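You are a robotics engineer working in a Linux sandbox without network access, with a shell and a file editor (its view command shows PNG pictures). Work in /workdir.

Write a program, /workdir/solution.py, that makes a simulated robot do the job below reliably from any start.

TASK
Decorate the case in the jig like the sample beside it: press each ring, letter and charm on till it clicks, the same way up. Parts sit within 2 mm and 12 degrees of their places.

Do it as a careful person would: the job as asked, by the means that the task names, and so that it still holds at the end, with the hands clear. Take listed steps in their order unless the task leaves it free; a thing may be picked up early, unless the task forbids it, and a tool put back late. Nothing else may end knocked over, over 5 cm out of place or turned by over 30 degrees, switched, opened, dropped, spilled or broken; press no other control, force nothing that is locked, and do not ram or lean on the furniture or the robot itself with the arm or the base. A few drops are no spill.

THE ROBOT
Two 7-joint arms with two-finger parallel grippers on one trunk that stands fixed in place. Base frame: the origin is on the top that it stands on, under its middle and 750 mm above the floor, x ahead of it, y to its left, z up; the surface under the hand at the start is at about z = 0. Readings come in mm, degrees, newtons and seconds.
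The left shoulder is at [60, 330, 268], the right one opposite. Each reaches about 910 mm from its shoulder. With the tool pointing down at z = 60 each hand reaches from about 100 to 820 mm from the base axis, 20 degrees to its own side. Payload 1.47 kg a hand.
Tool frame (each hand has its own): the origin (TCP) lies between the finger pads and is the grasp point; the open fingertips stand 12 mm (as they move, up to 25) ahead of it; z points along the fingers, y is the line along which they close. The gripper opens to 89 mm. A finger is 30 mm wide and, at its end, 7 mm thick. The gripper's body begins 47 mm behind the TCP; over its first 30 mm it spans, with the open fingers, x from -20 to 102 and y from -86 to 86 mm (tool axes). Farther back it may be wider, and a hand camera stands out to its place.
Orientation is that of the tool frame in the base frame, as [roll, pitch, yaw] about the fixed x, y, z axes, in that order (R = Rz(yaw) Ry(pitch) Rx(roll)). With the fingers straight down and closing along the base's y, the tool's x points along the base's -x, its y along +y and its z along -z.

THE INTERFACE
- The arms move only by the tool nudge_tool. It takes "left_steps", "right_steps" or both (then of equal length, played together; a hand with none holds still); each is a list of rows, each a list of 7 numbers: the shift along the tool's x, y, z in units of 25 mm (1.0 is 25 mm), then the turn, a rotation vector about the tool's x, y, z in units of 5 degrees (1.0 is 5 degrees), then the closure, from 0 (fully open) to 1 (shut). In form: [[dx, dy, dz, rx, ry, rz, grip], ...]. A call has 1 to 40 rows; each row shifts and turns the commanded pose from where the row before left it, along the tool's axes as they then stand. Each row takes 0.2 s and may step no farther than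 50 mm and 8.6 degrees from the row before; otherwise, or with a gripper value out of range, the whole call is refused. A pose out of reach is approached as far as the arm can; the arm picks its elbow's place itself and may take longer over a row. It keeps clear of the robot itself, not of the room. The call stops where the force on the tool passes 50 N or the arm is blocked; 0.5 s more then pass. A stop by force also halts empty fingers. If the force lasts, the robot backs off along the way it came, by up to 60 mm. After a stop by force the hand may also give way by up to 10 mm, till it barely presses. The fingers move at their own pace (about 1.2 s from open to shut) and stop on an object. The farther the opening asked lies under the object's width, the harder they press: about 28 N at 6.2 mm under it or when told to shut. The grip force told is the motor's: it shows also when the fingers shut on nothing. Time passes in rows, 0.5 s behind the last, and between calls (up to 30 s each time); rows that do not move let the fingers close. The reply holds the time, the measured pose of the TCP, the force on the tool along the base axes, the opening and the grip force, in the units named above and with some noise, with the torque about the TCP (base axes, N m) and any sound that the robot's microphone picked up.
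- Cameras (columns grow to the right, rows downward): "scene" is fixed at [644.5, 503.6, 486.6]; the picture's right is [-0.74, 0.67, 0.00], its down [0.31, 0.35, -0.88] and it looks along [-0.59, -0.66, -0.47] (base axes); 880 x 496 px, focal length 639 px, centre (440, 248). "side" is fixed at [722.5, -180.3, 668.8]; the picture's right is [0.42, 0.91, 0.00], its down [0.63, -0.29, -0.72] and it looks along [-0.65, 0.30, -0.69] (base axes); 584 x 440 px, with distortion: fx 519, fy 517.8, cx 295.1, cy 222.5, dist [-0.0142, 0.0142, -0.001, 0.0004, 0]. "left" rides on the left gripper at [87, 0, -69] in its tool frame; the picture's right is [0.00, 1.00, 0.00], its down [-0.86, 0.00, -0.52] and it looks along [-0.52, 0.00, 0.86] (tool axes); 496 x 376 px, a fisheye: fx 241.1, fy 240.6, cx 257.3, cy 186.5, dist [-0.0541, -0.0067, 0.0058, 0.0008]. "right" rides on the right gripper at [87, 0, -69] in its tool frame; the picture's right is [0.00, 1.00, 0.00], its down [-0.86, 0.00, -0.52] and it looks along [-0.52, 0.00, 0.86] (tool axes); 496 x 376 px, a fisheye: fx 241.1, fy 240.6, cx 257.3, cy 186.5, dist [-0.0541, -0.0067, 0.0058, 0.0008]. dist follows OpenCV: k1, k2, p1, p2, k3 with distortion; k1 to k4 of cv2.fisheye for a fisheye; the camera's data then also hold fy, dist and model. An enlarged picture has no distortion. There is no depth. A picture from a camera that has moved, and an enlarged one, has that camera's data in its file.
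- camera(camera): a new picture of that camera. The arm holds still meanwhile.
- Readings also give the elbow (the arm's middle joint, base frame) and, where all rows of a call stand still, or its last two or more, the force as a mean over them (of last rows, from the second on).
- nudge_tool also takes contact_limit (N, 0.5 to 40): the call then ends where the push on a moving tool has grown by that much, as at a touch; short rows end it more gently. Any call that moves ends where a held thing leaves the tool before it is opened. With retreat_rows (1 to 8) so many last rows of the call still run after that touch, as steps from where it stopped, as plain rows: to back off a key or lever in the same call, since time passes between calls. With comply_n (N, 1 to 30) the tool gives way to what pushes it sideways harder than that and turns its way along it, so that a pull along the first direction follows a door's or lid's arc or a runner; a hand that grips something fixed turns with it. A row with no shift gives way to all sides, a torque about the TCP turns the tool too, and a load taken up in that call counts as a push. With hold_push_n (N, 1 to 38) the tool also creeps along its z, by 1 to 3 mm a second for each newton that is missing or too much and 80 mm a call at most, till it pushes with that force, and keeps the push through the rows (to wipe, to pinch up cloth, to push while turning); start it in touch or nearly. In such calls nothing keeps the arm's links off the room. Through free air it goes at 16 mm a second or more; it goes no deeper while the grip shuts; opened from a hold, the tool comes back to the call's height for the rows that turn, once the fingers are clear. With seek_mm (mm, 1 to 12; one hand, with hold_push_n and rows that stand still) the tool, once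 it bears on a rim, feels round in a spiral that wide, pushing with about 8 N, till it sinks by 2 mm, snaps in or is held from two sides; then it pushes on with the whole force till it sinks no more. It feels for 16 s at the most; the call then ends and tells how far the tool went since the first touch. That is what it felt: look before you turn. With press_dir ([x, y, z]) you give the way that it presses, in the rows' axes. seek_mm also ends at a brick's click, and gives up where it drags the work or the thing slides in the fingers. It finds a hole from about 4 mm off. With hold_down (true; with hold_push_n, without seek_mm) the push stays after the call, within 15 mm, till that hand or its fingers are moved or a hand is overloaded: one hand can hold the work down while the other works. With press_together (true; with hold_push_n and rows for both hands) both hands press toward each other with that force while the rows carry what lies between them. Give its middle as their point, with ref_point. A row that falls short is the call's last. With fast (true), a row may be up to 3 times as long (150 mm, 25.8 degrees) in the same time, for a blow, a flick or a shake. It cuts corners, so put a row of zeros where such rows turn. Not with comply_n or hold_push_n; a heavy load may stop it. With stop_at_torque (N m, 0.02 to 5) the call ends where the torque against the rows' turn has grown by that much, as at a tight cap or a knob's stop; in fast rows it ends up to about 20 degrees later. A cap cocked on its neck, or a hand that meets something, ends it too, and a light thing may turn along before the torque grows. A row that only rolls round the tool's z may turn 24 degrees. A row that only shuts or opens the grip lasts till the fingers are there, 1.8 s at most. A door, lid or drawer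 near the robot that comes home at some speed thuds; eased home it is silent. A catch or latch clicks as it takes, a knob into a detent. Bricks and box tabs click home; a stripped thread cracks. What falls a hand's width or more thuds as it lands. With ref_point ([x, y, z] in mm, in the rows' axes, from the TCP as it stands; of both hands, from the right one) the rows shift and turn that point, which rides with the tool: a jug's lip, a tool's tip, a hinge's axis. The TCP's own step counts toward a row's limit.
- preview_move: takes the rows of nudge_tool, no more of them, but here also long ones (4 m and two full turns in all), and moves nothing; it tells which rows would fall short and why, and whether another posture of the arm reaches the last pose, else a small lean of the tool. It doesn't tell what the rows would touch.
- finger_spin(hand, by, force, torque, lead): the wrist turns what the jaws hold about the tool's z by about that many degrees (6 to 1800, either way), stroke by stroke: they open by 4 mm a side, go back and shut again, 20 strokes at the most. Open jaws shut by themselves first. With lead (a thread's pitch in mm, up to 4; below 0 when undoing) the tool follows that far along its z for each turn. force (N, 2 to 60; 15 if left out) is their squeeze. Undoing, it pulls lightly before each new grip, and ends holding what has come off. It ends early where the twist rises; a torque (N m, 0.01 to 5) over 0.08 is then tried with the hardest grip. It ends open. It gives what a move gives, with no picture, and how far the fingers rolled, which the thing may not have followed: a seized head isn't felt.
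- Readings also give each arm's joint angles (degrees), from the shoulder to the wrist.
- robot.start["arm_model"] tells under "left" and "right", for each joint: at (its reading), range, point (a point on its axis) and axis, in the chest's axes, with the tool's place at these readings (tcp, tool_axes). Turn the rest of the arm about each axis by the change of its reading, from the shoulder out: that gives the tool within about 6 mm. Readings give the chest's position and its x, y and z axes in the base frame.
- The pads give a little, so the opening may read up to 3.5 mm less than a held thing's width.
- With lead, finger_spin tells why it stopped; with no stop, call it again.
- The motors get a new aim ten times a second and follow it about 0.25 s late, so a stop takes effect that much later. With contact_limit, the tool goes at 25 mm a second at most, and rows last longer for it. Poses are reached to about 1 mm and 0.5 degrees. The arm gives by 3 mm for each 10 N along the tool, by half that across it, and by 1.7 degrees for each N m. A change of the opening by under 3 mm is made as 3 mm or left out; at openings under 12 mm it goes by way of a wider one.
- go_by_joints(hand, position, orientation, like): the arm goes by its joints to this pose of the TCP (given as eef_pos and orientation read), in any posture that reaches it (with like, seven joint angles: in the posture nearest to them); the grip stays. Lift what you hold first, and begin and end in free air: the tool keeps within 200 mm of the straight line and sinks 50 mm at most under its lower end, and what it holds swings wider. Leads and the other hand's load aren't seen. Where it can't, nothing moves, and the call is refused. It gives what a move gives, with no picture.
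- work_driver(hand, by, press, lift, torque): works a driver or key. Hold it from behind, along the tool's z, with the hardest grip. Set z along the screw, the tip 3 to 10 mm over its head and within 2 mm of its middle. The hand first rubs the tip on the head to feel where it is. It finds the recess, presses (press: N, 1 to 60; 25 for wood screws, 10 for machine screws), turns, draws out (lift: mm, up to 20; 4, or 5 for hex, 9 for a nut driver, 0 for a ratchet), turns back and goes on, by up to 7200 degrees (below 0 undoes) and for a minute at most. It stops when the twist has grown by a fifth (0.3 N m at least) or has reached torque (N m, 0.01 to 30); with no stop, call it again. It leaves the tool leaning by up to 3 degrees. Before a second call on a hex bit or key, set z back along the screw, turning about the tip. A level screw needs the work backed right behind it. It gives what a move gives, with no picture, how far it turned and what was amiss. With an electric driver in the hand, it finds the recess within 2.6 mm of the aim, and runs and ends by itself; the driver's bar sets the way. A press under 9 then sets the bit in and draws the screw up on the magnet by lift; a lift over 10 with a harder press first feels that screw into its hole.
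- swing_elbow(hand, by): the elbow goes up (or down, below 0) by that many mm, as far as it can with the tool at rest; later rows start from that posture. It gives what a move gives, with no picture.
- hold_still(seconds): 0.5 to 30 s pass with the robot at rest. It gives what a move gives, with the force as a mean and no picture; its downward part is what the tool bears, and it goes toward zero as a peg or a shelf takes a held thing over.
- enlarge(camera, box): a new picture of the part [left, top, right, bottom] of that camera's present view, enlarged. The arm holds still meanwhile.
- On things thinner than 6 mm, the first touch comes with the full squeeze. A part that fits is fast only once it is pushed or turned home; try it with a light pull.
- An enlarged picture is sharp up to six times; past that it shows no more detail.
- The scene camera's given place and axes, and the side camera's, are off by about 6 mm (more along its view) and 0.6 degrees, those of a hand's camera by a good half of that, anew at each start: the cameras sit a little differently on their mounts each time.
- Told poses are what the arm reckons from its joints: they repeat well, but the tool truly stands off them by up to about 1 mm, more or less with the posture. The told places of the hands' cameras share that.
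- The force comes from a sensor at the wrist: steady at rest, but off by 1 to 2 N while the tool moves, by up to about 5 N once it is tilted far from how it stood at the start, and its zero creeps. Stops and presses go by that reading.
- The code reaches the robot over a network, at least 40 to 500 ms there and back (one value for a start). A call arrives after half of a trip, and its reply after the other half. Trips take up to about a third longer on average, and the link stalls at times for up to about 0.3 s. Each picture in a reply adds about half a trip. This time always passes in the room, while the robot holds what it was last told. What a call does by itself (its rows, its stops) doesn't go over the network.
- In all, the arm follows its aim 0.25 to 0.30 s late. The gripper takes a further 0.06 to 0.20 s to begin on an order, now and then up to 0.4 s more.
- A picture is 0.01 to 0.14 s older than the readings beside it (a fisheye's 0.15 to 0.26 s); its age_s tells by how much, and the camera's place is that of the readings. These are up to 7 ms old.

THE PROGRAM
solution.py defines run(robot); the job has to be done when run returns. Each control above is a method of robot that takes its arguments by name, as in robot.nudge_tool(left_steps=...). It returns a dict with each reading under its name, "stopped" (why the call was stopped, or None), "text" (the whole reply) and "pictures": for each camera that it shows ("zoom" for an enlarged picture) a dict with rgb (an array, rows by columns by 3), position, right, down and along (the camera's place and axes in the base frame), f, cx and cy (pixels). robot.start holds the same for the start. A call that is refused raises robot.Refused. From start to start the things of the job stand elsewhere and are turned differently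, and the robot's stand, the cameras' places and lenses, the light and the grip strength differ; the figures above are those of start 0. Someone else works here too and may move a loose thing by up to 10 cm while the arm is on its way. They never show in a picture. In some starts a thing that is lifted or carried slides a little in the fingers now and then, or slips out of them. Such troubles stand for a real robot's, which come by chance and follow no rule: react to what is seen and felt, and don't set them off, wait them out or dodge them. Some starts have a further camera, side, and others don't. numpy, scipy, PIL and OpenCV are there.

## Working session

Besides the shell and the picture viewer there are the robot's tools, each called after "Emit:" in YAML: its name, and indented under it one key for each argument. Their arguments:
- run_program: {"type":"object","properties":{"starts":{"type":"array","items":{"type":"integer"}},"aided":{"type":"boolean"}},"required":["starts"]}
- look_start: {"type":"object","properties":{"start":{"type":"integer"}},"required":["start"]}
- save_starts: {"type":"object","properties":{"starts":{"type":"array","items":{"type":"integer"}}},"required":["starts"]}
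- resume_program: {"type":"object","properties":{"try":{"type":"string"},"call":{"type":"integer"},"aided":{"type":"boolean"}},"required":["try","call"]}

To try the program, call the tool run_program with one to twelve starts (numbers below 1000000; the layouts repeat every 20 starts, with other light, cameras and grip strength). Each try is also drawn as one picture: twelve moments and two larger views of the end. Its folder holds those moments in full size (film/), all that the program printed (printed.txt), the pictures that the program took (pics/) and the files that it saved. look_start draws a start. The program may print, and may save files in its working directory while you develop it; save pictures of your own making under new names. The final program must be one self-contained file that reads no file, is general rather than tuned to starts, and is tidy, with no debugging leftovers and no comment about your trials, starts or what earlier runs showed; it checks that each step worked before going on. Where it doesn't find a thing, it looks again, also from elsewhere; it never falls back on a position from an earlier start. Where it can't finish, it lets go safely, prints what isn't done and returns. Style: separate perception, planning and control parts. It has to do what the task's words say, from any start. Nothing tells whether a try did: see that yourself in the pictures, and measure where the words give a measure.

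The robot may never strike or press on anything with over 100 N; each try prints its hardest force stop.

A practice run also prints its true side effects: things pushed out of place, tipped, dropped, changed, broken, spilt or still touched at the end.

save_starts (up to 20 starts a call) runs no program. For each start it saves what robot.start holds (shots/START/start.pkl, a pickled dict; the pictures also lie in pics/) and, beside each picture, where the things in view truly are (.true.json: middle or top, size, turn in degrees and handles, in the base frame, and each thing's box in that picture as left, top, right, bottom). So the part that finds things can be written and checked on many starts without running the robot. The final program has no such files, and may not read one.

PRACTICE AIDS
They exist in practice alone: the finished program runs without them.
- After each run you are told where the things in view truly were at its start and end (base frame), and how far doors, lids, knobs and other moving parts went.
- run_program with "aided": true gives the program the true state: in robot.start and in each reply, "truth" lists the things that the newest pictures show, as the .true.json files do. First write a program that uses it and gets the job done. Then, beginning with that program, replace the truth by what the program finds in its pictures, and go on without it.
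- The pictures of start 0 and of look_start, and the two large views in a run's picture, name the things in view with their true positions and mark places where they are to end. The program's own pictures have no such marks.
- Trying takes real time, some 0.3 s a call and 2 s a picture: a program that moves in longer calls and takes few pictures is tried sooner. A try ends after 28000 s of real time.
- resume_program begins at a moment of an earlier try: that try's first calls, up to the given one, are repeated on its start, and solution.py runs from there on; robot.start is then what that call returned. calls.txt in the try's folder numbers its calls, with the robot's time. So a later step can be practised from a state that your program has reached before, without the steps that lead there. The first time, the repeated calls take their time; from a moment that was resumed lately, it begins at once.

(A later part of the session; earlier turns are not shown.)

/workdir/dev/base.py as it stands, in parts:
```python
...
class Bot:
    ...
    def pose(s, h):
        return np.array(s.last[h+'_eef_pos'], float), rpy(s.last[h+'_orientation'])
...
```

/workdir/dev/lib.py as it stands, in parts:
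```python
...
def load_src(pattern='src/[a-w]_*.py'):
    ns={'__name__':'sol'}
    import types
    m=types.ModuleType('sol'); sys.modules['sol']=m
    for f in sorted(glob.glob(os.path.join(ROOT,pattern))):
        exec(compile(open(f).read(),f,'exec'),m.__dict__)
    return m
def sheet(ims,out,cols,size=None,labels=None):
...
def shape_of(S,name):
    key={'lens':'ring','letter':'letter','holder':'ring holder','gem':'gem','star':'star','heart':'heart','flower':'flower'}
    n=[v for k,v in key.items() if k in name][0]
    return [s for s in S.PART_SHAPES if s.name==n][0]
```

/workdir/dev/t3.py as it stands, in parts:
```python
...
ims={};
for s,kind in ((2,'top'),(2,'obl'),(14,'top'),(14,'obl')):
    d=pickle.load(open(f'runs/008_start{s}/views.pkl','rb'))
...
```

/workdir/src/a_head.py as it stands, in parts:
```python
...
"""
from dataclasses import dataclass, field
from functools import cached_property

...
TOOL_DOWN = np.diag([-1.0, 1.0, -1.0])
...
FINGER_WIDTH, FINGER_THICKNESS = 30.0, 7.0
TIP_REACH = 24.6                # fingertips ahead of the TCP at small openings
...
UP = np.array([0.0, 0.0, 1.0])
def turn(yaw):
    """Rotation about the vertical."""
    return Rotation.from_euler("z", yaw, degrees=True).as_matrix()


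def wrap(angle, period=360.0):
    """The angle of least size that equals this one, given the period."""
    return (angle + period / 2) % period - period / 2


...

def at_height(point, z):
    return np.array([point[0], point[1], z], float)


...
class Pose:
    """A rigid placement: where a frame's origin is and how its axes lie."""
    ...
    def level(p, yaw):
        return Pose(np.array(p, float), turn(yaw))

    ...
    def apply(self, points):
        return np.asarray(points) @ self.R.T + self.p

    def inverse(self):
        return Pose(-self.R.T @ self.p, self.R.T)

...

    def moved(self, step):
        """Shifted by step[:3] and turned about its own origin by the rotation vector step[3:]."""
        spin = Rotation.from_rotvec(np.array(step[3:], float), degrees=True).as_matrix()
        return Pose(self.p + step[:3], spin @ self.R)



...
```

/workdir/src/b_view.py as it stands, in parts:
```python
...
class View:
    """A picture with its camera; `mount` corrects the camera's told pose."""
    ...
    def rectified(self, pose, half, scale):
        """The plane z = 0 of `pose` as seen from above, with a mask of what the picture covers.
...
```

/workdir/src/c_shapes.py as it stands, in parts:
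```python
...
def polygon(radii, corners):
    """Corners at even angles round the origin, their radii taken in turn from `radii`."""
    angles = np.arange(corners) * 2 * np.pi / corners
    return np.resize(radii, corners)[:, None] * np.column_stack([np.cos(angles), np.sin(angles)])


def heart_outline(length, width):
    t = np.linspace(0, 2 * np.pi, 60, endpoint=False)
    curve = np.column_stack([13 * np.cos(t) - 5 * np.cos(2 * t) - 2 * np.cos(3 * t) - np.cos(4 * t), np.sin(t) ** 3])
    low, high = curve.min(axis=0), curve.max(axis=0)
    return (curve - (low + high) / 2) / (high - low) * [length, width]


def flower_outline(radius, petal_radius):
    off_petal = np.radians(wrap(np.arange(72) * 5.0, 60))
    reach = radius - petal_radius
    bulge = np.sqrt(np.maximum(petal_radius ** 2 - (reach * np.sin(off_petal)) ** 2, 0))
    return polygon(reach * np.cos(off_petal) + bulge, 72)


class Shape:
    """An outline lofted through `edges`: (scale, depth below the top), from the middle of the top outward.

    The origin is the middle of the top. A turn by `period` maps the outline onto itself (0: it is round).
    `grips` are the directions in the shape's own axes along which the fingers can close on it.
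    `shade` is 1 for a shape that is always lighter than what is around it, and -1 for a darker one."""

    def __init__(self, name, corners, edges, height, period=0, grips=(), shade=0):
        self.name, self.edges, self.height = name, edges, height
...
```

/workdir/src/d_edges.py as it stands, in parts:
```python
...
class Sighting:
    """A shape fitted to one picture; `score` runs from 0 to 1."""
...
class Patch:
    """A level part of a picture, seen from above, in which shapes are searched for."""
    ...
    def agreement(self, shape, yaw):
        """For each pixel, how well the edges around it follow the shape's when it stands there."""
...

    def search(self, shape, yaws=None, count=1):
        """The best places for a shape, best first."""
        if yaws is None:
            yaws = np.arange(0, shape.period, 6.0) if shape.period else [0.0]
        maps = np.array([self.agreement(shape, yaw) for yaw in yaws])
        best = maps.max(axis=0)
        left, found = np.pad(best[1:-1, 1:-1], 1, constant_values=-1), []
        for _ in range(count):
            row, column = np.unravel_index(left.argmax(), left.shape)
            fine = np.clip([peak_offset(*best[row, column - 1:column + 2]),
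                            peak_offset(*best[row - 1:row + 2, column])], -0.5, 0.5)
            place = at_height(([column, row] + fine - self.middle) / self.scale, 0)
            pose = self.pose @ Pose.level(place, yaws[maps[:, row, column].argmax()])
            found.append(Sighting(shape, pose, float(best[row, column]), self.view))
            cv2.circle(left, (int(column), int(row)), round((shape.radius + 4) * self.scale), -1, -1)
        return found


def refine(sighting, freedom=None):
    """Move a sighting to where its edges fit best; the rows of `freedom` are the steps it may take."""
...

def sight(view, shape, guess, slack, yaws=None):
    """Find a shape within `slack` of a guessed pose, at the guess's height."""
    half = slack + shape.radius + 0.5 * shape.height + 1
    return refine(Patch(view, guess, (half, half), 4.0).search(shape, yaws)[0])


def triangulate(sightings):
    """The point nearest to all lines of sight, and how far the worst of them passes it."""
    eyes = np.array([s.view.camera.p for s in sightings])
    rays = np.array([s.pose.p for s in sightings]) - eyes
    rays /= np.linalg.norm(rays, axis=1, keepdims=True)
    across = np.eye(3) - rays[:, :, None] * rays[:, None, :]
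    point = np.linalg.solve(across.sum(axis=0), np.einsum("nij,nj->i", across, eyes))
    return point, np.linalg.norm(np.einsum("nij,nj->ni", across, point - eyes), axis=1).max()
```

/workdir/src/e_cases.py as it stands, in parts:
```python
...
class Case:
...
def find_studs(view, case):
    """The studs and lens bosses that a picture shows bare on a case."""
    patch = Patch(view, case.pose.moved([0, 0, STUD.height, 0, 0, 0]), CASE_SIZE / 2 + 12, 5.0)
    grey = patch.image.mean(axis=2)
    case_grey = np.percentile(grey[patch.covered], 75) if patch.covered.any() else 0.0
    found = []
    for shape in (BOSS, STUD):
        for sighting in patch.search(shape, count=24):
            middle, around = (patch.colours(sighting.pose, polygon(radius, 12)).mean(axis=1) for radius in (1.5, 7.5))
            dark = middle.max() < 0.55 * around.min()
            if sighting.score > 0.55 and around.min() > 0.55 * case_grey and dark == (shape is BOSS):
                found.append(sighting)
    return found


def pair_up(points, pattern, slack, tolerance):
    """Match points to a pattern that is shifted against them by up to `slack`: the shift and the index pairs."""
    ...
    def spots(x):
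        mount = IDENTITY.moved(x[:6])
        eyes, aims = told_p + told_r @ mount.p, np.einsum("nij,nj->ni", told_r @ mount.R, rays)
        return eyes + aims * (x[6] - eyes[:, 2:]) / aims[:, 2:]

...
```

View /workdir/pics/s.png

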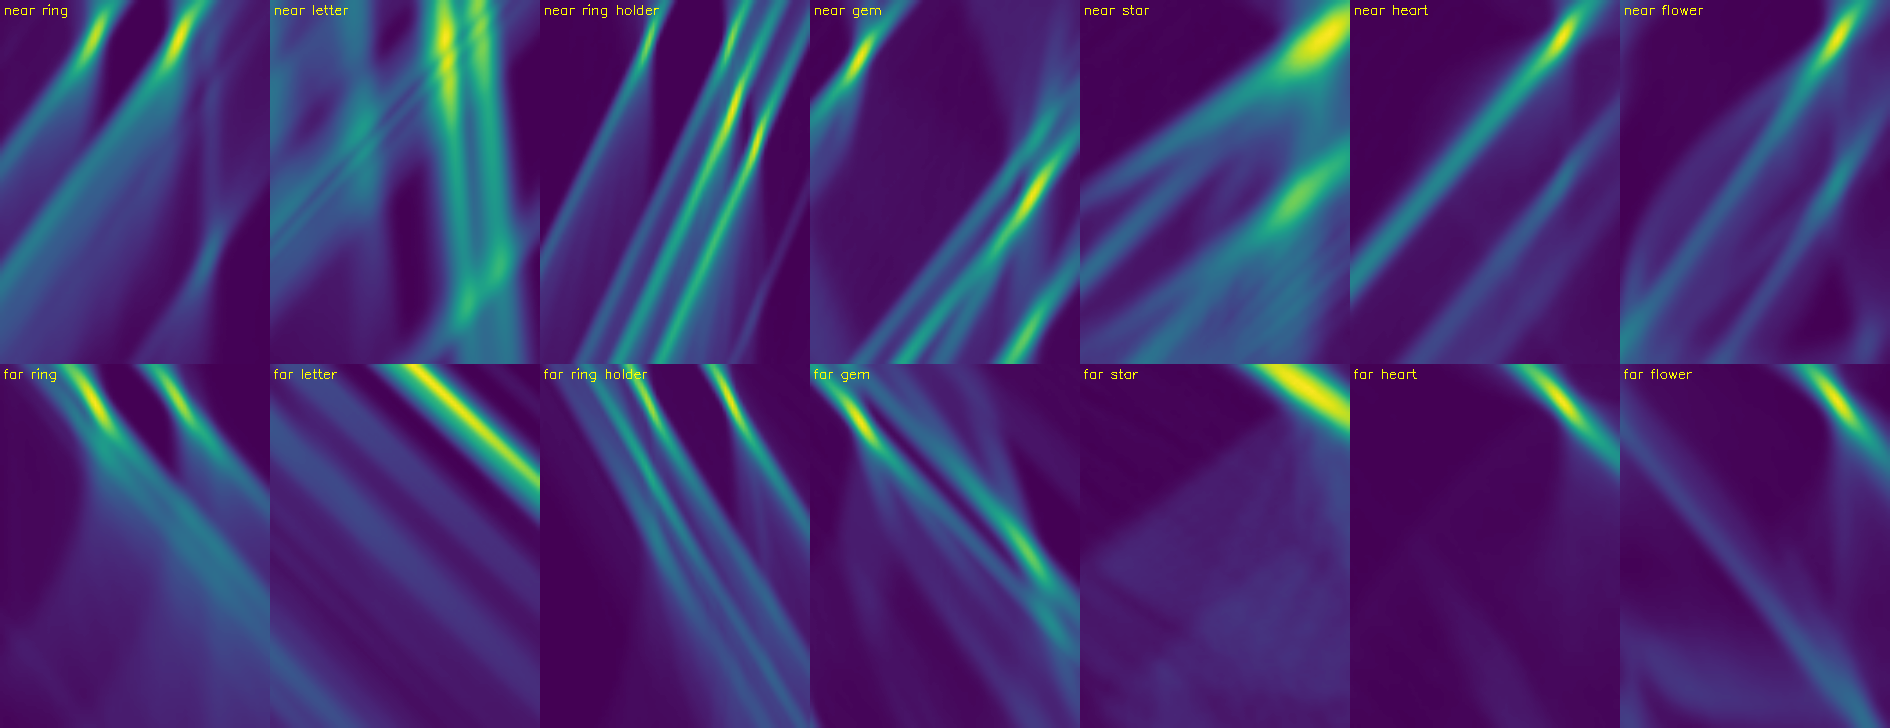

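```bash
cd /workdir && cat > dev/t2.py <<'E'
import sys; sys.path.insert(0,'dev')
import lib,pickle,numpy as np,time,cv2
S=lib.load_src()
M=pickle.load(open('dev/mounts.pkl','rb'))
ims=[];lab=[]
for s,I in ((2,(33,37,35,18,19)),(14,(36,34,52,21,20))):
    d=pickle.load(open(f'runs/008_start{s}/views.pkl','rb'))
    for i in I:
        v=d['views'][i]; view=S.View(v['pic'],S.Pose(*M[s,v['hand']]))
        sg=S.sight(view,lib.shape_of(S,v['tag']),S.Pose.level(v['p']+[0,0,4],0),4)
        im,m=view.rectified(sg.pose,(10,15),19)
        im=(255*(im/255.)**0.7).astype(np.uint8)
        for k in range(-15,16): cv2.line(im,(0,285+19*k),(12 if k%5 else 25,285+19*k),(0,255,0),1)
        for k in range(-10,11): cv2.line(im,(190+19*k,570),(190+19*k,558 if k%5 else 545),(0,255,0),1)
        ims.append(im); lab.append(f"{s} {v['tag'][:10]} {sg.pose.inverse().apply(view.camera.p).round()}")
lib.sheet(ims,'pics/s.png',5,labels=lab)
E
python3 dev/t2.py
```

```text
(no output)
```

View /workdir/pics/s.png

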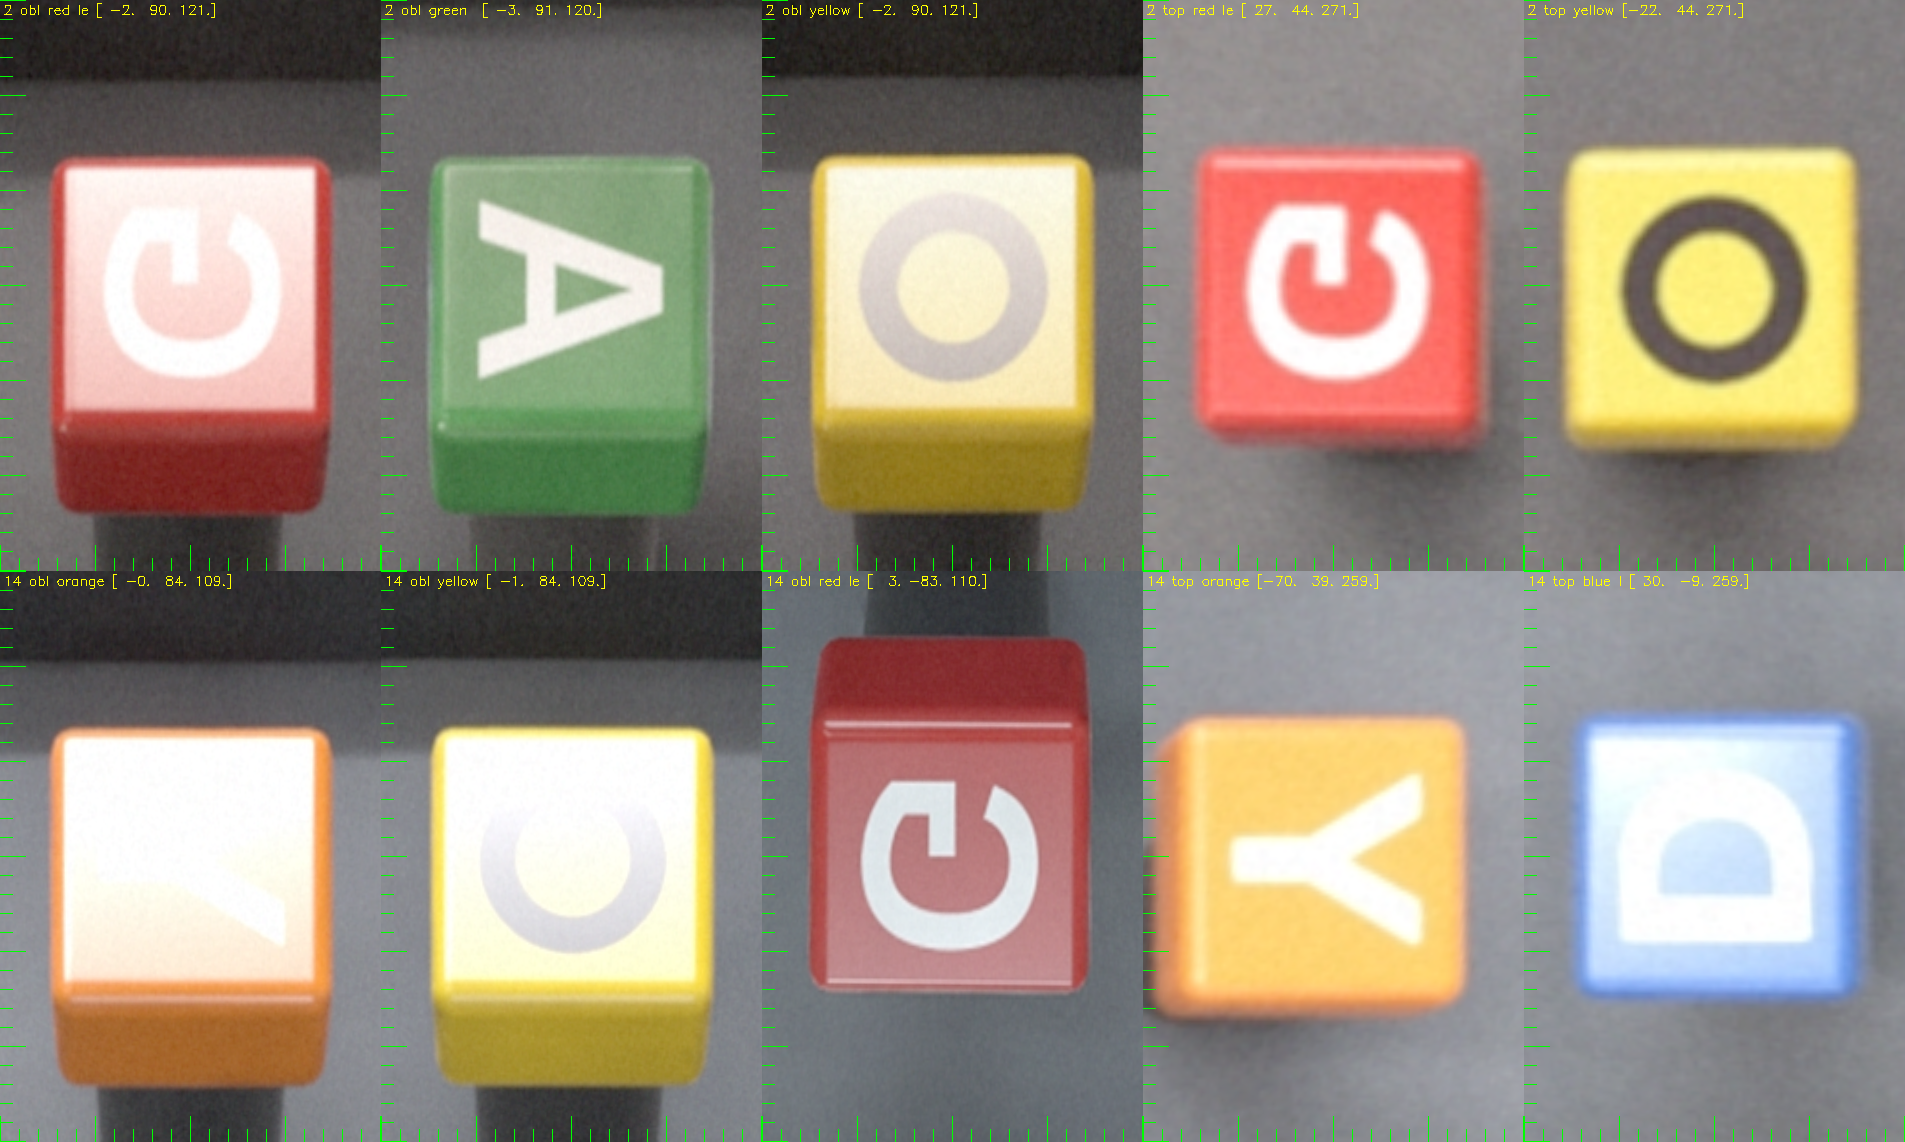

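```bash
cd /workdir && python3 - <<'E'
p='src/c_shapes.py'; s=open(p).read()
a=s.index('class Shape')
s=s[:a]+'''@dataclass(eq=False)
class Shape:
    """A kind of thing: an outline lofted through rings of (scale, depth), from the middle of its top outward.

    The origin is the middle of the top. `creases` always show as lines, `flanks` only where they bound the shape."""
    name: str
    corners: np.ndarray
    height: float
    creases: list
    flanks: list = ()
    period: float = 0           # the least turn that maps the outline onto itself; 0 if it is round
    grips: tuple = ()           # directions in its own axes along which the fingers can close on it
    shade: int = 0              # 1 if it is always lighter than what is around it, -1 if darker

    def __post_init__(self):
        loop = np.vstack([self.corners, self.corners[:1]])
        run = np.concatenate([[0], np.cumsum(np.linalg.norm(np.diff(loop, axis=0), axis=1))])
        points = np.column_stack([np.interp(np.linspace(0, run[-1], 121), run, loop[:, axis]) for axis in (0, 1)])
        along = np.diff(points, axis=0)
        self.outline = (points[1:] + points[:-1]) / 2
        self.tangents = along / np.linalg.norm(along, axis=1, keepdims=True)
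        self.radius = np.linalg.norm(self.corners, axis=1).max()

    def visible_edges(self, eye):
        """Points and directions of the edges that are seen from `eye`, all in the shape's axes."""
        profile = np.array([(0, 0), *self.creases, *self.flanks], float)
        outward = self.tangents[:, ::-1] * [1, -1]
        rings = np.array([np.column_stack([self.outline * scale, np.full(len(outward), -depth)])
                          for scale, depth in profile[1:]])
        faces = np.array([np.column_stack([outward * sink, np.sum(outward * self.outline, axis=1) * growth])
                          for growth, sink in np.diff(profile, axis=0)])
        seen = np.sum(faces * (eye - rings), axis=2) > 0
        seen[len(self.creases):-1] &= ~seen[len(self.creases) + 1:]
        return rings[seen], np.pad(self.tangents, ((0, 0), (0, 1)))[np.nonzero(seen)[1]]


STUD = Shape("stud", polygon(2.1, 48), 3, [(1, 0)], shade=1)
BOSS = Shape("lens boss", polygon(4.15, 48), 3, [(1, 0)], shade=-1)
RING = Shape("lens ring", polygon(9, 48), 6, [(0.66, 0), (0.89, 0)], [(0.98, 6)], grips=(0, 90))
LETTER = Shape("letter", polygon(7.5 * 2 ** 0.5, 8)[1::2], 8, [(0.873, 0)],
               [(0.92, 0.16), (0.97, 0.5), (1, 1.2), (1, 6.8), (0.97, 7.5), (0.92, 7.84)], 90, (0, 90))
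PART_SHAPES = (
    RING,
    LETTER,
    Shape("ring holder", polygon(13.5, 48), 8, [(0.7, 0), (0.925, 0), (0.925, 2), (1, 2.9)], grips=(0, 90)),
    Shape("gem", polygon(8.5, 12), 8, [(0.53, 0), (1, 3.85)], [(1, 8)], 30, (0, 90)),
    Shape("star", polygon([11, 5.5], 10), 8, [(1, 0)], [(1, 4)], 72, (0, 72, 144)),
    Shape("heart", heart_outline(16.8, 18.8), 8, [(1, 0)], [(1, 4)], 360, (0,)),
    Shape("flower", flower_outline(9.3, 3.3), 8, [(1, 0)], [(1, 4)], 60, (30, 90, 150)),
)
'''
open(p,'w').write(s)
E
sed -i "s/'lens':'ring'/'lens':'lens ring'/" dev/lib.py
cat > dev/t5.py <<'E'
import sys; sys.path.insert(0,'dev')
import lib,pickle,numpy as np,time,cv2,json
S=lib.load_src()
np.set_printoptions(precision=2,suppress=True,linewidth=170)
M=pickle.load(open('dev/mounts.pkl','rb'))
for s in (2,3,14):
    d=pickle.load(open(f'runs/008_start{s}/views.pkl','rb'))
    for v in d['views']:
        if v['tag'] not in('survey','sample_all'): continue
        view=S.View(v['pic'],S.Pose(*M[s,v['hand']])); t=time.time()
        P=S.Patch(view,S.Pose.level(S.at_height(v['p'],34 if v['tag']=='survey' else 24),0),(110,60),3.0)
        F=sorted([x for sh in S.PART_SHAPES for x in P.search(sh,count=12)],key=lambda x:-x.score)
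        keep=[]
        for x in F:
            o=[k for k in keep if np.linalg.norm(k[0].pose.p-x.pose.p)<10]
            if o: o[0].append(x)
            else: keep.append([x])
        n=15 if v['tag']!='survey' else 8
        print(s,v['tag'],round(time.time()-t,1),' '.join(f"{k[0].shape.name[-4:]}{k[0].score*100:.0f}"+(f"/{k[1].shape.name[-4:]}{k[1].score*100:.0f}" if len(k)>1 else '') for k in keep[:n+2]))
E
python3 dev/t5.py; sed -i "s/((2,'top'),(2,'obl'),(14,'top'),(14,'obl'))/((3,'top'),(2,'obl'),(14,'obl'))/g" dev/t3.py;  python3 dev/t3.py
```

```text
2 sample_all 4.1 tter88/gem73 tter86/gem74 ring86/gem72 ring85/gem72 ring82/gem69 tter81/ring69 tter81/eart57 eart79/lder34 tter77/gem62 gem76/ring65 tter75/eart57 tter73/gem60 ower71/eart53 star70/lder37 lder63/ower32 eart61/tter57 eart54
2 survey 3.2 ring94/gem77 tter90/gem66 tter89/gem76 tter87/eart65 tter85/ring70 eart85/tter43 star82/tter34 ower78/gem43 eart41/star30 tter39/star30
2 survey 2.9 ring95/gem84 ring94/gem76 tter89/gem76 tter86/gem66 tter83/eart54 lder69/eart52 gem69/ring65 eart38/ower19 eart37/gem16 eart37/ower20
3 sample_all 3.2 ring92/gem78 tter89/gem76 tter89/gem76 ring88/gem73 ring87/gem73 eart86/gem42 tter83/eart58 tter81/gem67 tter79/gem59 gem77/ring67 tter77/eart61 ower75/lder41 tter74/gem64 lder70/ower32 star65 tter56/eart53 gem49/tter48
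3 survey 2.9 ring92/gem78 tter91/gem79 tter89/eart64 tter88/gem69 eart86/tter43 tter83/gem66 ower76/gem46 star74/tter32 eart39/ower20 eart39
3 survey 3.0 ring97/gem73 ring95/gem76 lder95/ring51 tter91/gem77 tter82/gem67 tter74/eart54 ring66/gem64 eart41/star29 eart40/tter38 eart40/star30
14 sample_all 2.9 ring96/gem87 ring93/gem82 ring92/gem82 tter83/eart57 eart83/gem44 tter83/ring56 tter82/eart59 tter82/gem74 tter82/gem65 tter82/gem76 tter81/ring65 gem79/ring73 star67/ower38 lder62 tter58/eart50 ower47/lder40 star46
14 survey 2.9 ring96/gem84 tter91/ring66 eart85/tter44 tter84/eart62 tter83/ring69 star81/eart36 tter79/gem76 ower77/gem35 eart40/star26 tter39/eart36
14 survey 2.9 ring97/gem85 tter87/ring68 ring87/gem68 tter81/gem74 tter81/eart56 lder79/gem33 ring70/gem63 eart42/tter38 eart42/tter34 eart40/star28
```

View /workdir/pics/s.png

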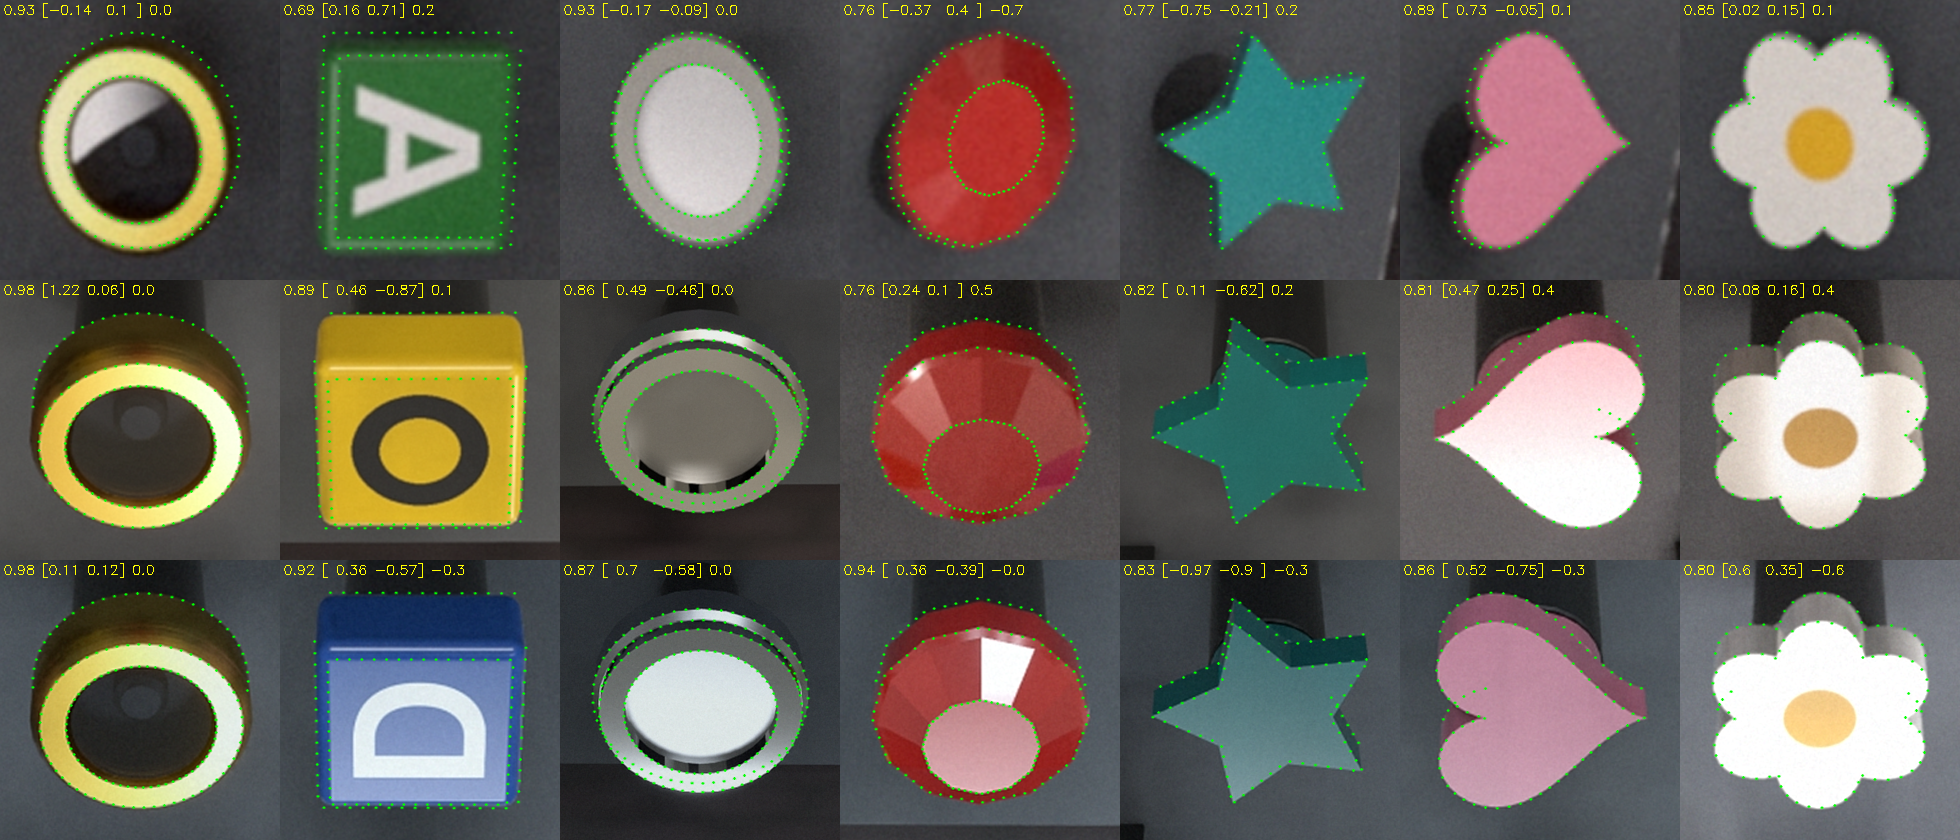

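```bash
cd /workdir && cat > dev/t6.py <<'E'
import sys; sys.path.insert(0,'dev')
import lib,pickle,numpy as np,time,cv2,json
S=lib.load_src()
np.set_printoptions(precision=2,suppress=True,linewidth=170)
M=pickle.load(open('dev/mounts.pkl','rb'))
ST=np.array([(-64,-27),(-64,0),(-64,27),(-33,-18),(-33,0),(-33,18),(-4,-27),(-4,-9),(-4,9),(-4,27),(30,-18),(62,-18),(22,22),(43,22),(64,22)],float)
N='flower holder heart letter letter letter letter letter letter letter gem star lens lens lens'.split()
R={}
def cl(view,p,name,tag):
    t=lib.shape_of(S,name)
    F={sh:S.sight(view,sh,S.Pose.level(p+[0,0,sh.height],0),3).score for sh in S.PART_SHAPES}
    o=max((k for k in F if k is not t),key=F.get)
    R.setdefault((tag,t.name),[]).append(f"{F[t]*100:.0f}/{o.name[-4:]}{F[o]*100:.0f}")
for s in (2,3,14):
    d=pickle.load(open(f'runs/008_start{s}/views.pkl','rb'))
    for v in d['views']:
        view=S.View(v['pic'],S.Pose(*M[s,v['hand']]))
        if v['tag'].startswith('top'): cl(view,S.at_height(v['p'],26),v['tag'],'top')
        if v['tag']=='sample':
            for p,n in zip(ST,N):
                q=d['sample']+[*p,0]
                if abs(q[0]-v['p'][0])<36: cl(view,q,n,'sample')
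for k in sorted(R): print(k,' '.join(R[k]))
E
time python3 dev/t6.py
```

```text
('sample', 'flower') 71/eart33 69/lder35 60/lder37
('sample', 'gem') 84/ring49 83/ring50 83/ring55
('sample', 'heart') 79/lder33 86/tter43 88/tter37
('sample', 'lens ring') 86/gem72 88/gem62 89/gem68 93/gem78 90/gem66 87/gem62 97/gem88 96/gem76 94/gem73
('sample', 'letter') 81/eart53 60/eart51 68/eart50 75/gem49 83/gem57 83/gem62 79/gem58 70/eart52 70/eart51 76/gem48 67/gem53 79/gem58 81/gem53 79/eart57 75/eart57 82/eart57 81/ring45 68/ring58 67/gem60 78/gem58 86/eart60
('sample', 'ring holder') 72/eart36 81/eart33 74/eart35
('sample', 'star') 73/eart31 69/eart32 76/eart39
('top', 'flower') 86/gem29 85/eart28 84/eart24
('top', 'gem') 79/ring46 76/ring48 74/ring51
('top', 'heart') 86/tter44 89/tter51 89/tter43
('top', 'lens ring') 94/gem70 97/gem64 92/gem64 92/gem65 96/gem65 93/gem66 96/gem73 98/gem68 95/gem65
('top', 'letter') 83/gem54 78/gem58 90/gem58 82/eart59 87/eart59 84/gem52 81/eart43 86/eart53 83/gem60 81/gem52 81/eart65 86/gem66 78/gem51 69/eart45 87/gem53 69/eart58 91/ring49 81/eart60 86/gem63 83/gem51 76/eart48
('top', 'ring holder') 86/eart43 93/eart46 77/eart32
('top', 'star') 86/tter27 77/eart33 86/tter29
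real	1m6.260s
user	1m4.052s
sys	0m2.355s
```

```bash
cd /workdir && python3 - <<'E'
p='src/d_edges.py'; s=open(p).read()
s=s.replace('''    def search(self, shape, yaws=None, count=1):
        """The best places for a shape, best first."""
        if yaws is None:
            yaws = np.arange(0, shape.period, 6.0) if shape.period else [0.0]
        maps = np.array([self.agreement(shape, yaw) for yaw in yaws])
        best = maps.max(axis=0)
        left, found = np.pad(best[1:-1, 1:-1], 1, constant_values=-1), []
''','''    def search(self, shape, count=1, within=np.inf):
        """The best places for a shape no farther than `within` from the patch's middle, best first."""
        yaws = np.arange(0, shape.period or 1, 6.0 if shape.period < 360 else 9.0)
        maps = np.array([self.agreement(shape, yaw) for yaw in yaws])
        best, found = maps.max(axis=0), []
        rows, columns = np.indices(best.shape)
        left = np.where(np.hypot(columns - self.middle[0], rows - self.middle[1]) <= within * self.scale, best, -2)
        left = np.pad(left[1:-1, 1:-1], 1, constant_values=-3)
''').replace("round((shape.radius + 4) * self.scale), -1, -1)","round((shape.radius + 4) * self.scale), -2, -1)").replace("float(best[row, column]), self.view))","float(left[row, column]), self.view))")
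a=s.index('def sight('); b=s.index('def triangulate')
s=s[:a]+s[b:]
open(p,'w').write(s)
p='src/c_shapes.py'; s=open(p).read()
s=s.replace('30, (0, 90)),','30, (15, 75, 105, 165)),')
open(p,'w').write(s)
E
cat > src/f_parts.py <<'E'


# ---------------------------------------------------------------- perception: parts

PART_SCORE = 0.55               # least edge score of a part seen from near by
PLAIN_FACE = 25.0               # least mean chroma of a letter's face that no glare hides


@dataclass(eq=False)
class Part:
    """A part found in pictures; `face` is the chroma of its top, in its own axes."""
    shape: Shape
    pose: Pose
    face: np.ndarray

    @property
    def legible(self):
        return self.shape is not LETTER or np.linalg.norm(self.face, axis=2).mean() > PLAIN_FACE

    def turned(self, angle):
        """The same part, with its axes named otherwise."""
        middle = (len(self.face) - 1) / 2
        face = cv2.warpAffine(self.face, cv2.getRotationMatrix2D((middle, middle), angle, 1), self.face.shape[:2])
        return Part(self.shape, self.pose @ Pose.level(np.zeros(3), angle), face)

    def likeness(self, other):
        """1 for the same colour and print, the same way up."""
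        return float(np.sum(self.face * other.face) / (np.linalg.norm(self.face) * np.linalg.norm(other.face) + 1))


def face_of(sighting):
    image = sighting.view.rectified(sighting.pose, (6, 6), 3.0)[0].astype(np.float32)
    return image - image.mean(axis=2, keepdims=True)


def spot_parts(view, pose, half):
    """The points of a level area at which a distant picture may show parts."""
    patch = Patch(view, pose, half, 2.5)
    points = []
    for sighting in sorted((s for shape in PART_SHAPES for s in patch.search(shape, 12)), key=lambda s: -s.score):
        if sighting.score > 0.5 and all(distance(sighting.pose.p, point) > 13 for point in points):
            points.append(sighting.pose.p)
    return points


def fit_part(views, point, slack, shapes=PART_SHAPES):
    """The upright part that pictures from different places show near a point, or None."""
    def search(shapes, point, slack):
        half = slack + max(shape.radius for shape in shapes) + 6
        patches = [Patch(view, Pose.level(point, 0), (half, half), 4.0) for view in views]
        return [[patch.search(shape, within=slack)[0] for patch in patches] for shape in shapes]

    def quality(sightings):
        return np.mean([sighting.score for sighting in sightings])

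    best = None
    for rough in sorted(search(shapes, point, slack), key=quality)[-2:]:
        middle, miss = triangulate(rough)
        if miss < 3 and abs(middle[2] - point[2]) < 45:
            fine = [refine(sighting) for sighting in search([rough[0].shape], middle, 2.5)[0]]
            if best is None or quality(fine) > quality(best):
                best = fine
    if best is None or quality(best) < PART_SCORE or triangulate(best)[1] > 1.0:
        return None
    shape, middle = best[0].shape, triangulate(best)[0]
    yaw = best[0].pose.yaw + np.mean([wrap(s.pose.yaw - best[0].pose.yaw, shape.period or 360) for s in best])
    faces = [face_of(Sighting(shape, Pose.level(s.pose.p, yaw), s.score, s.view)) for s in best]
    return Part(shape, Pose.level(middle, yaw), max(faces, key=np.linalg.norm))


def fit_held(view, shape, tool, expected):
    """Where a picture shows a part between the fingers: its pose in the tool's axes, and the edge score.

    It can only have moved in the plane of the pads."""
    guess = tool @ expected
    half = shape.radius + 14
    rough = Patch(view, guess, (half, half), 4.0).search(replace(shape, period=0), within=8)[0]
    ahead, across, down = tool.R.T
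    still = np.zeros(3)
    freedom = np.array([[*ahead, *still], [*across, *still], [*(3 * (ahead - down)), *still], [*still, *(8 * across)]])
    fine = refine(replace(rough, shape=shape), freedom)
    return tool.inverse() @ fine.pose, fine.score
E
cat > src/h_plan.py <<'E'


# ---------------------------------------------------------------- planning

TIP_LIFT = 1.8                  # fingertips above a held part's foot
RELEASE_GAP = 2.0               # each finger's way off a part that is let go
AMPLE_ROOM = 4.0                # more room around the fingers than this is no better


@dataclass(eq=False)
class Place:
    """A stud of the jig's case, in the case's axes, and the sample's part that belongs on it."""
    stud: Shape
    spot: np.ndarray
    model: Part
    yaw: float
    done: bool = False
    attempts: int = 0

    @property
    def seated(self):
        """The pose of its part once that is on, in the case's axes."""
        return Pose.level(at_height(self.spot, self.model.shape.height), self.yaw)

    def __str__(self):
        return f"the {self.model.shape.name} at ({self.spot[0]:.0f}, {self.spot[1]:.0f}) mm from the case's middle"


@dataclass
class Grip:
    """How the fingers lie on a part: they close along `direction`, set aside by `offset` along their width."""
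    shape: Shape
    direction: float
    offset: float

    @cached_property
    def span(self):
        extent = self.shape.corners @ turn(self.direction)[:2, 0]
        return extent.min(), extent.max()

    @property
    def width(self):
        return self.span[1] - self.span[0]

    @property
    def frame(self):
        """Midway between the fingertips, with x along their closing, in the part's axes."""
        middle = turn(self.direction) @ [sum(self.span) / 2, self.offset, TIP_LIFT - self.shape.height]
        return Pose.level(middle, self.direction)

    def tool(self, part_pose, side):
        """The tool's pose for this grip, with the camera on one side (90) or the other (-90)."""
        return part_pose @ self.frame @ Pose(TIP_REACH * UP, turn(side) @ TOOL_DOWN)

    def room(self, part_pose, obstacles, gap):
        """How far the fingers, open by `gap` each, stay from the obstacle points that stand as high as their tips."""
        local = (part_pose @ self.frame).inverse().apply(np.reshape(obstacles, (-1, 3)))
        local = np.abs(local[local[:, 2] > -1.0])
        depth = (FINGER_THICKNESS + gap) / 2
        beyond = np.column_stack([np.abs(local[:, 0] - self.width / 2 - depth) - depth, local[:, 1] - FINGER_WIDTH / 2])
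        distances = np.linalg.norm(np.maximum(beyond, 0), axis=1) + np.minimum(beyond.max(axis=1), 0)
        return min(distances.min(initial=np.inf), AMPLE_ROOM)


def rim(shape, pose):
    return pose.apply(np.pad(shape.outline[::2], ((0, 0), (0, 1))))


def rated_grips(place, neighbours):
    """All grips on a place's part with their worth, which is mostly the room that the parts around leave them."""
    shape = place.model.shape
    obstacles = [rim(other.model.shape, other.seated) for other in neighbours if other is not place]
    grips = [Grip(shape, direction, offset) for direction in shape.grips for offset in (0, -3.5, 3.5, -7, 7)]
    return [(grip.room(place.seated, obstacles, RELEASE_GAP) - 0.05 * abs(grip.offset), grip) for grip in grips]


def assembly_order(places):
    """The open places in an order that leaves the fingers most room: that of taking the parts off, reversed."""
    present, order = list(places), []
    while any(not place.done for place in present):
        last = max((place for place in present if not place.done),
                   key=lambda place: max(worth for worth, _ in rated_grips(place, present)))
        present.remove(last)
        order.insert(0, last)
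    return order


def same_way_up(part, model, yaw):
    """The part with its axes named like the model's; where its symmetry leaves a choice, nearest to `yaw`."""
    period = part.shape.period
    if not period:
        return part.turned(yaw - part.pose.yaw)
    if part.shape is not LETTER:
        return part.turned(period * round(wrap(yaw - part.pose.yaw) / period))
    options = [part.turned(angle) for angle in (0, 90, 180, 270)]
    return max(options, key=lambda option: option.likeness(model) - 3e-4 * abs(wrap(option.pose.yaw - yaw)))


def suits(part, model):
    return part.shape is model.shape and (part.shape is not LETTER or part.likeness(model) > 0.8)


def match_parts(places, parts, case):
    """For as many places as possible, the loose part to put there."""
    if not places or not parts:
        return {}
    options = [[same_way_up(part, place.model, (case.pose @ place.seated).yaw) for part in parts] for place in places]
    gains = np.array([[(2 + part.likeness(place.model)) * suits(part, place.model) for part in row]
                      for place, row in zip(places, options)])
    return {places[i]: options[i][j] for i, j in zip(*linear_sum_assignment(-gains)) if gains[i, j] > 0}


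def fit_rigid(source, target):
    """The level pose that best carries points onto others."""
    a, b = source[:, :2] - source[:, :2].mean(axis=0), target[:, :2] - target[:, :2].mean(axis=0)
    yaw = np.degrees(np.arctan2(np.sum(a[:, 0] * b[:, 1] - a[:, 1] * b[:, 0]), np.sum(a * b)))
    return Pose.level(target.mean(axis=0) - turn(yaw) @ source.mean(axis=0), yaw)


def lay_pattern(spots, points, rough):
    """The pose that lays the stud pattern onto the points seen on the sample, either way round, or None."""
    options = []
    for flip in (0, 180):
        pose = rough @ Pose.level(np.zeros(3), flip)
        options.append(pair_up(pose.apply(spots), points, 15, 4.5)[1])
    worse, pairs = sorted(options, key=len)
    if len(pairs) < max(0.6 * len(spots), len(worse) + 2):
        return None
    return fit_rigid(spots[[i for i, _ in pairs]], points[[j for _, j in pairs]])
E
python3 - <<'E'
p='/workdir/src/a_head.py'; s=open(p).read()
s=s.replace('from dataclasses import dataclass, field\n','from dataclasses import dataclass, replace\n')
s=s.replace('''def at_height(''','''def distance(a, b):
    """Level distance."""
    return float(np.hypot(a[0] - b[0], a[1] - b[1]))


def at_height(''')
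s=s.replace('''    def moved(self, step):''','''    def shifted(self, shift):
        return Pose(self.p + shift, self.R)

    def moved(self, step):''')
open(p,'w').write(s)
p='/workdir/src/e_cases.py'; s=open(p).read()
s=s.replace("case.pose.moved([0, 0, STUD.height, 0, 0, 0])","case.pose.shifted(STUD.height * UP)")
open(p,'w').write(s)
E
grep -h -o "stopped[^|]*" runs/007_start0/printed.txt | sort | uniq -c | head; grep -h -i "snap\|contact" runs/007_start0/printed.txt | head -5 | cut -c1-400; head -c 600 runs/010_start3/printed.txt; cat dev/reach.py | head -30
```

```text
      1 stopped in row 10 (right hand): the force on the tool changed by as much as was asked; the commanded pose now lies on the row's line, as far along as the tool got"]
      1 stopped in row 12 (right hand): the force on the tool changed by as much as was asked; the commanded pose now lies on the row's line, as far along as the tool got"]
      1 stopped in row 13 (right hand): the force on the tool changed by as much as was asked; the commanded pose now lies on the row's line, as far along as the tool got"]
      1 stopped in row 5 (right hand): the force on the tool changed by as much as was asked; the commanded pose now lies on the row's line, as far along as the tool got"]
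      1 stopped in row 6 (right hand): the force on the tool changed by as much as was asked; the commanded pose now lies on the row's line, as far along as the tool got"]
      1 stopped in row 7 (right hand): the force on the tool changed by as much as was asked; the commanded pose now lies on the row's line, as far along as the tool got"]
      2 stopped in row 8 (right hand): the force on the tool changed by as much as was asked; the commanded pose now lies on the row's line, as far along as the tool got"]
push18   t 158.6 [364.2, 34.2, 57.8] err [0.2 0.5 0. ] [179.8, 0.0, 179.8] F [-0.5, -0.1, 1.9] M [-0.07, 0.0, 0.0] w 17.6 27.4 ['heard: snap', "stopped in row 8 (right hand): the force on the tool changed by as much as was asked; the commanded pose now lies on the row's line, as far along as the tool got"]
    (170, -267) -90 (row 12: the arm would meet the other arm; short by 10.0 mm and 6.0 degrees; another posture of the arm reaches the last pose)
left (170, -267) 607 -150:ok -120:ok -90:-- -60:-- -30:-- 0:-- 30:-- 60:-- 90:ok 120:-- 150:ok 180:ok
left (170, -260) 600 -150:ok -120:ok -90:-- -60:-- -30:-- 0:-- 30:-- 60:-- 90:ok 120:-- 150:ok 180:ok
left (172, -219) 560 -150:ok -120:ok -90:ok -60:ok -30:ok 0:ok 30:-- 60:-- 90:ok 120:ok 150:ok 180:ok
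left (220, -317) 666 -150:ok -120:ok -90:ok -60:ok -30:-- 0:-- 30:-- 60:ok 90:ok 120:ok 150:ok 180:ok
[ 170.8 -267.    86. ] rip_width: 88.7
right_def run(robot):
    arms={h:Arm(robot,h) for h in HANDS}
    for a in arms.values():
        s=np.sign(a.shoulder[1]); a.move([313,s*448,300])
    for a in arms.values():
        s=np.sign(a.shoulder[1]); a.move([313,s*448,300],180)
    for h,a in arms.items():
        s=np.sign(a.shoulder[1])
        a.move([300,-200,120],180,opening=28)
        pts=[(170,-267),(170,-260),(172,-219),(220,-317)]
        for p in pts:
            res=[]
            for y in range(-150,181,30):
                goal=Pose(np.array([*p,52.]),turn(y)@TOOL_DOWN)
                swing = wrap(heading(goal.p[:2] - a.shoulder) - heading(a.aim.p[:2] - a.shoulder))
                wrist = a.wrist_sense * a.reading[h + "_joint angles"][6] - swing
                spin = wrap(y - a.yaw)
                if abs(wrist + spin) > 180: spin -= 360 * np.sign(wrist + spin)
                r=robot.preview_move(**{h+'_steps':a.rows_to(goal,spin,40)})
                ok='every row' in r['text']
                res.append(f'{y}:'+('ok' if ok else '--'))
                if not ok and y in(90,-90) and p[1]!=-260: print('   ',p,y,r['text'][r['text'].find('('):][:300])
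            print(h,p,round(np.linalg.norm(p-a.shoulder)),' '.join(res))
        if h=='left':
            for y in (-90,):
                a.move([300,-200,120],y); a.move([170,-267,85],y); print(a.tool.p,a.reading['text'][-300:]); robot.camera(camera='scene'); a.aim=a.tool
                a.move([300,-200,120],y)
        a.move([313,s*448,300],180)
```

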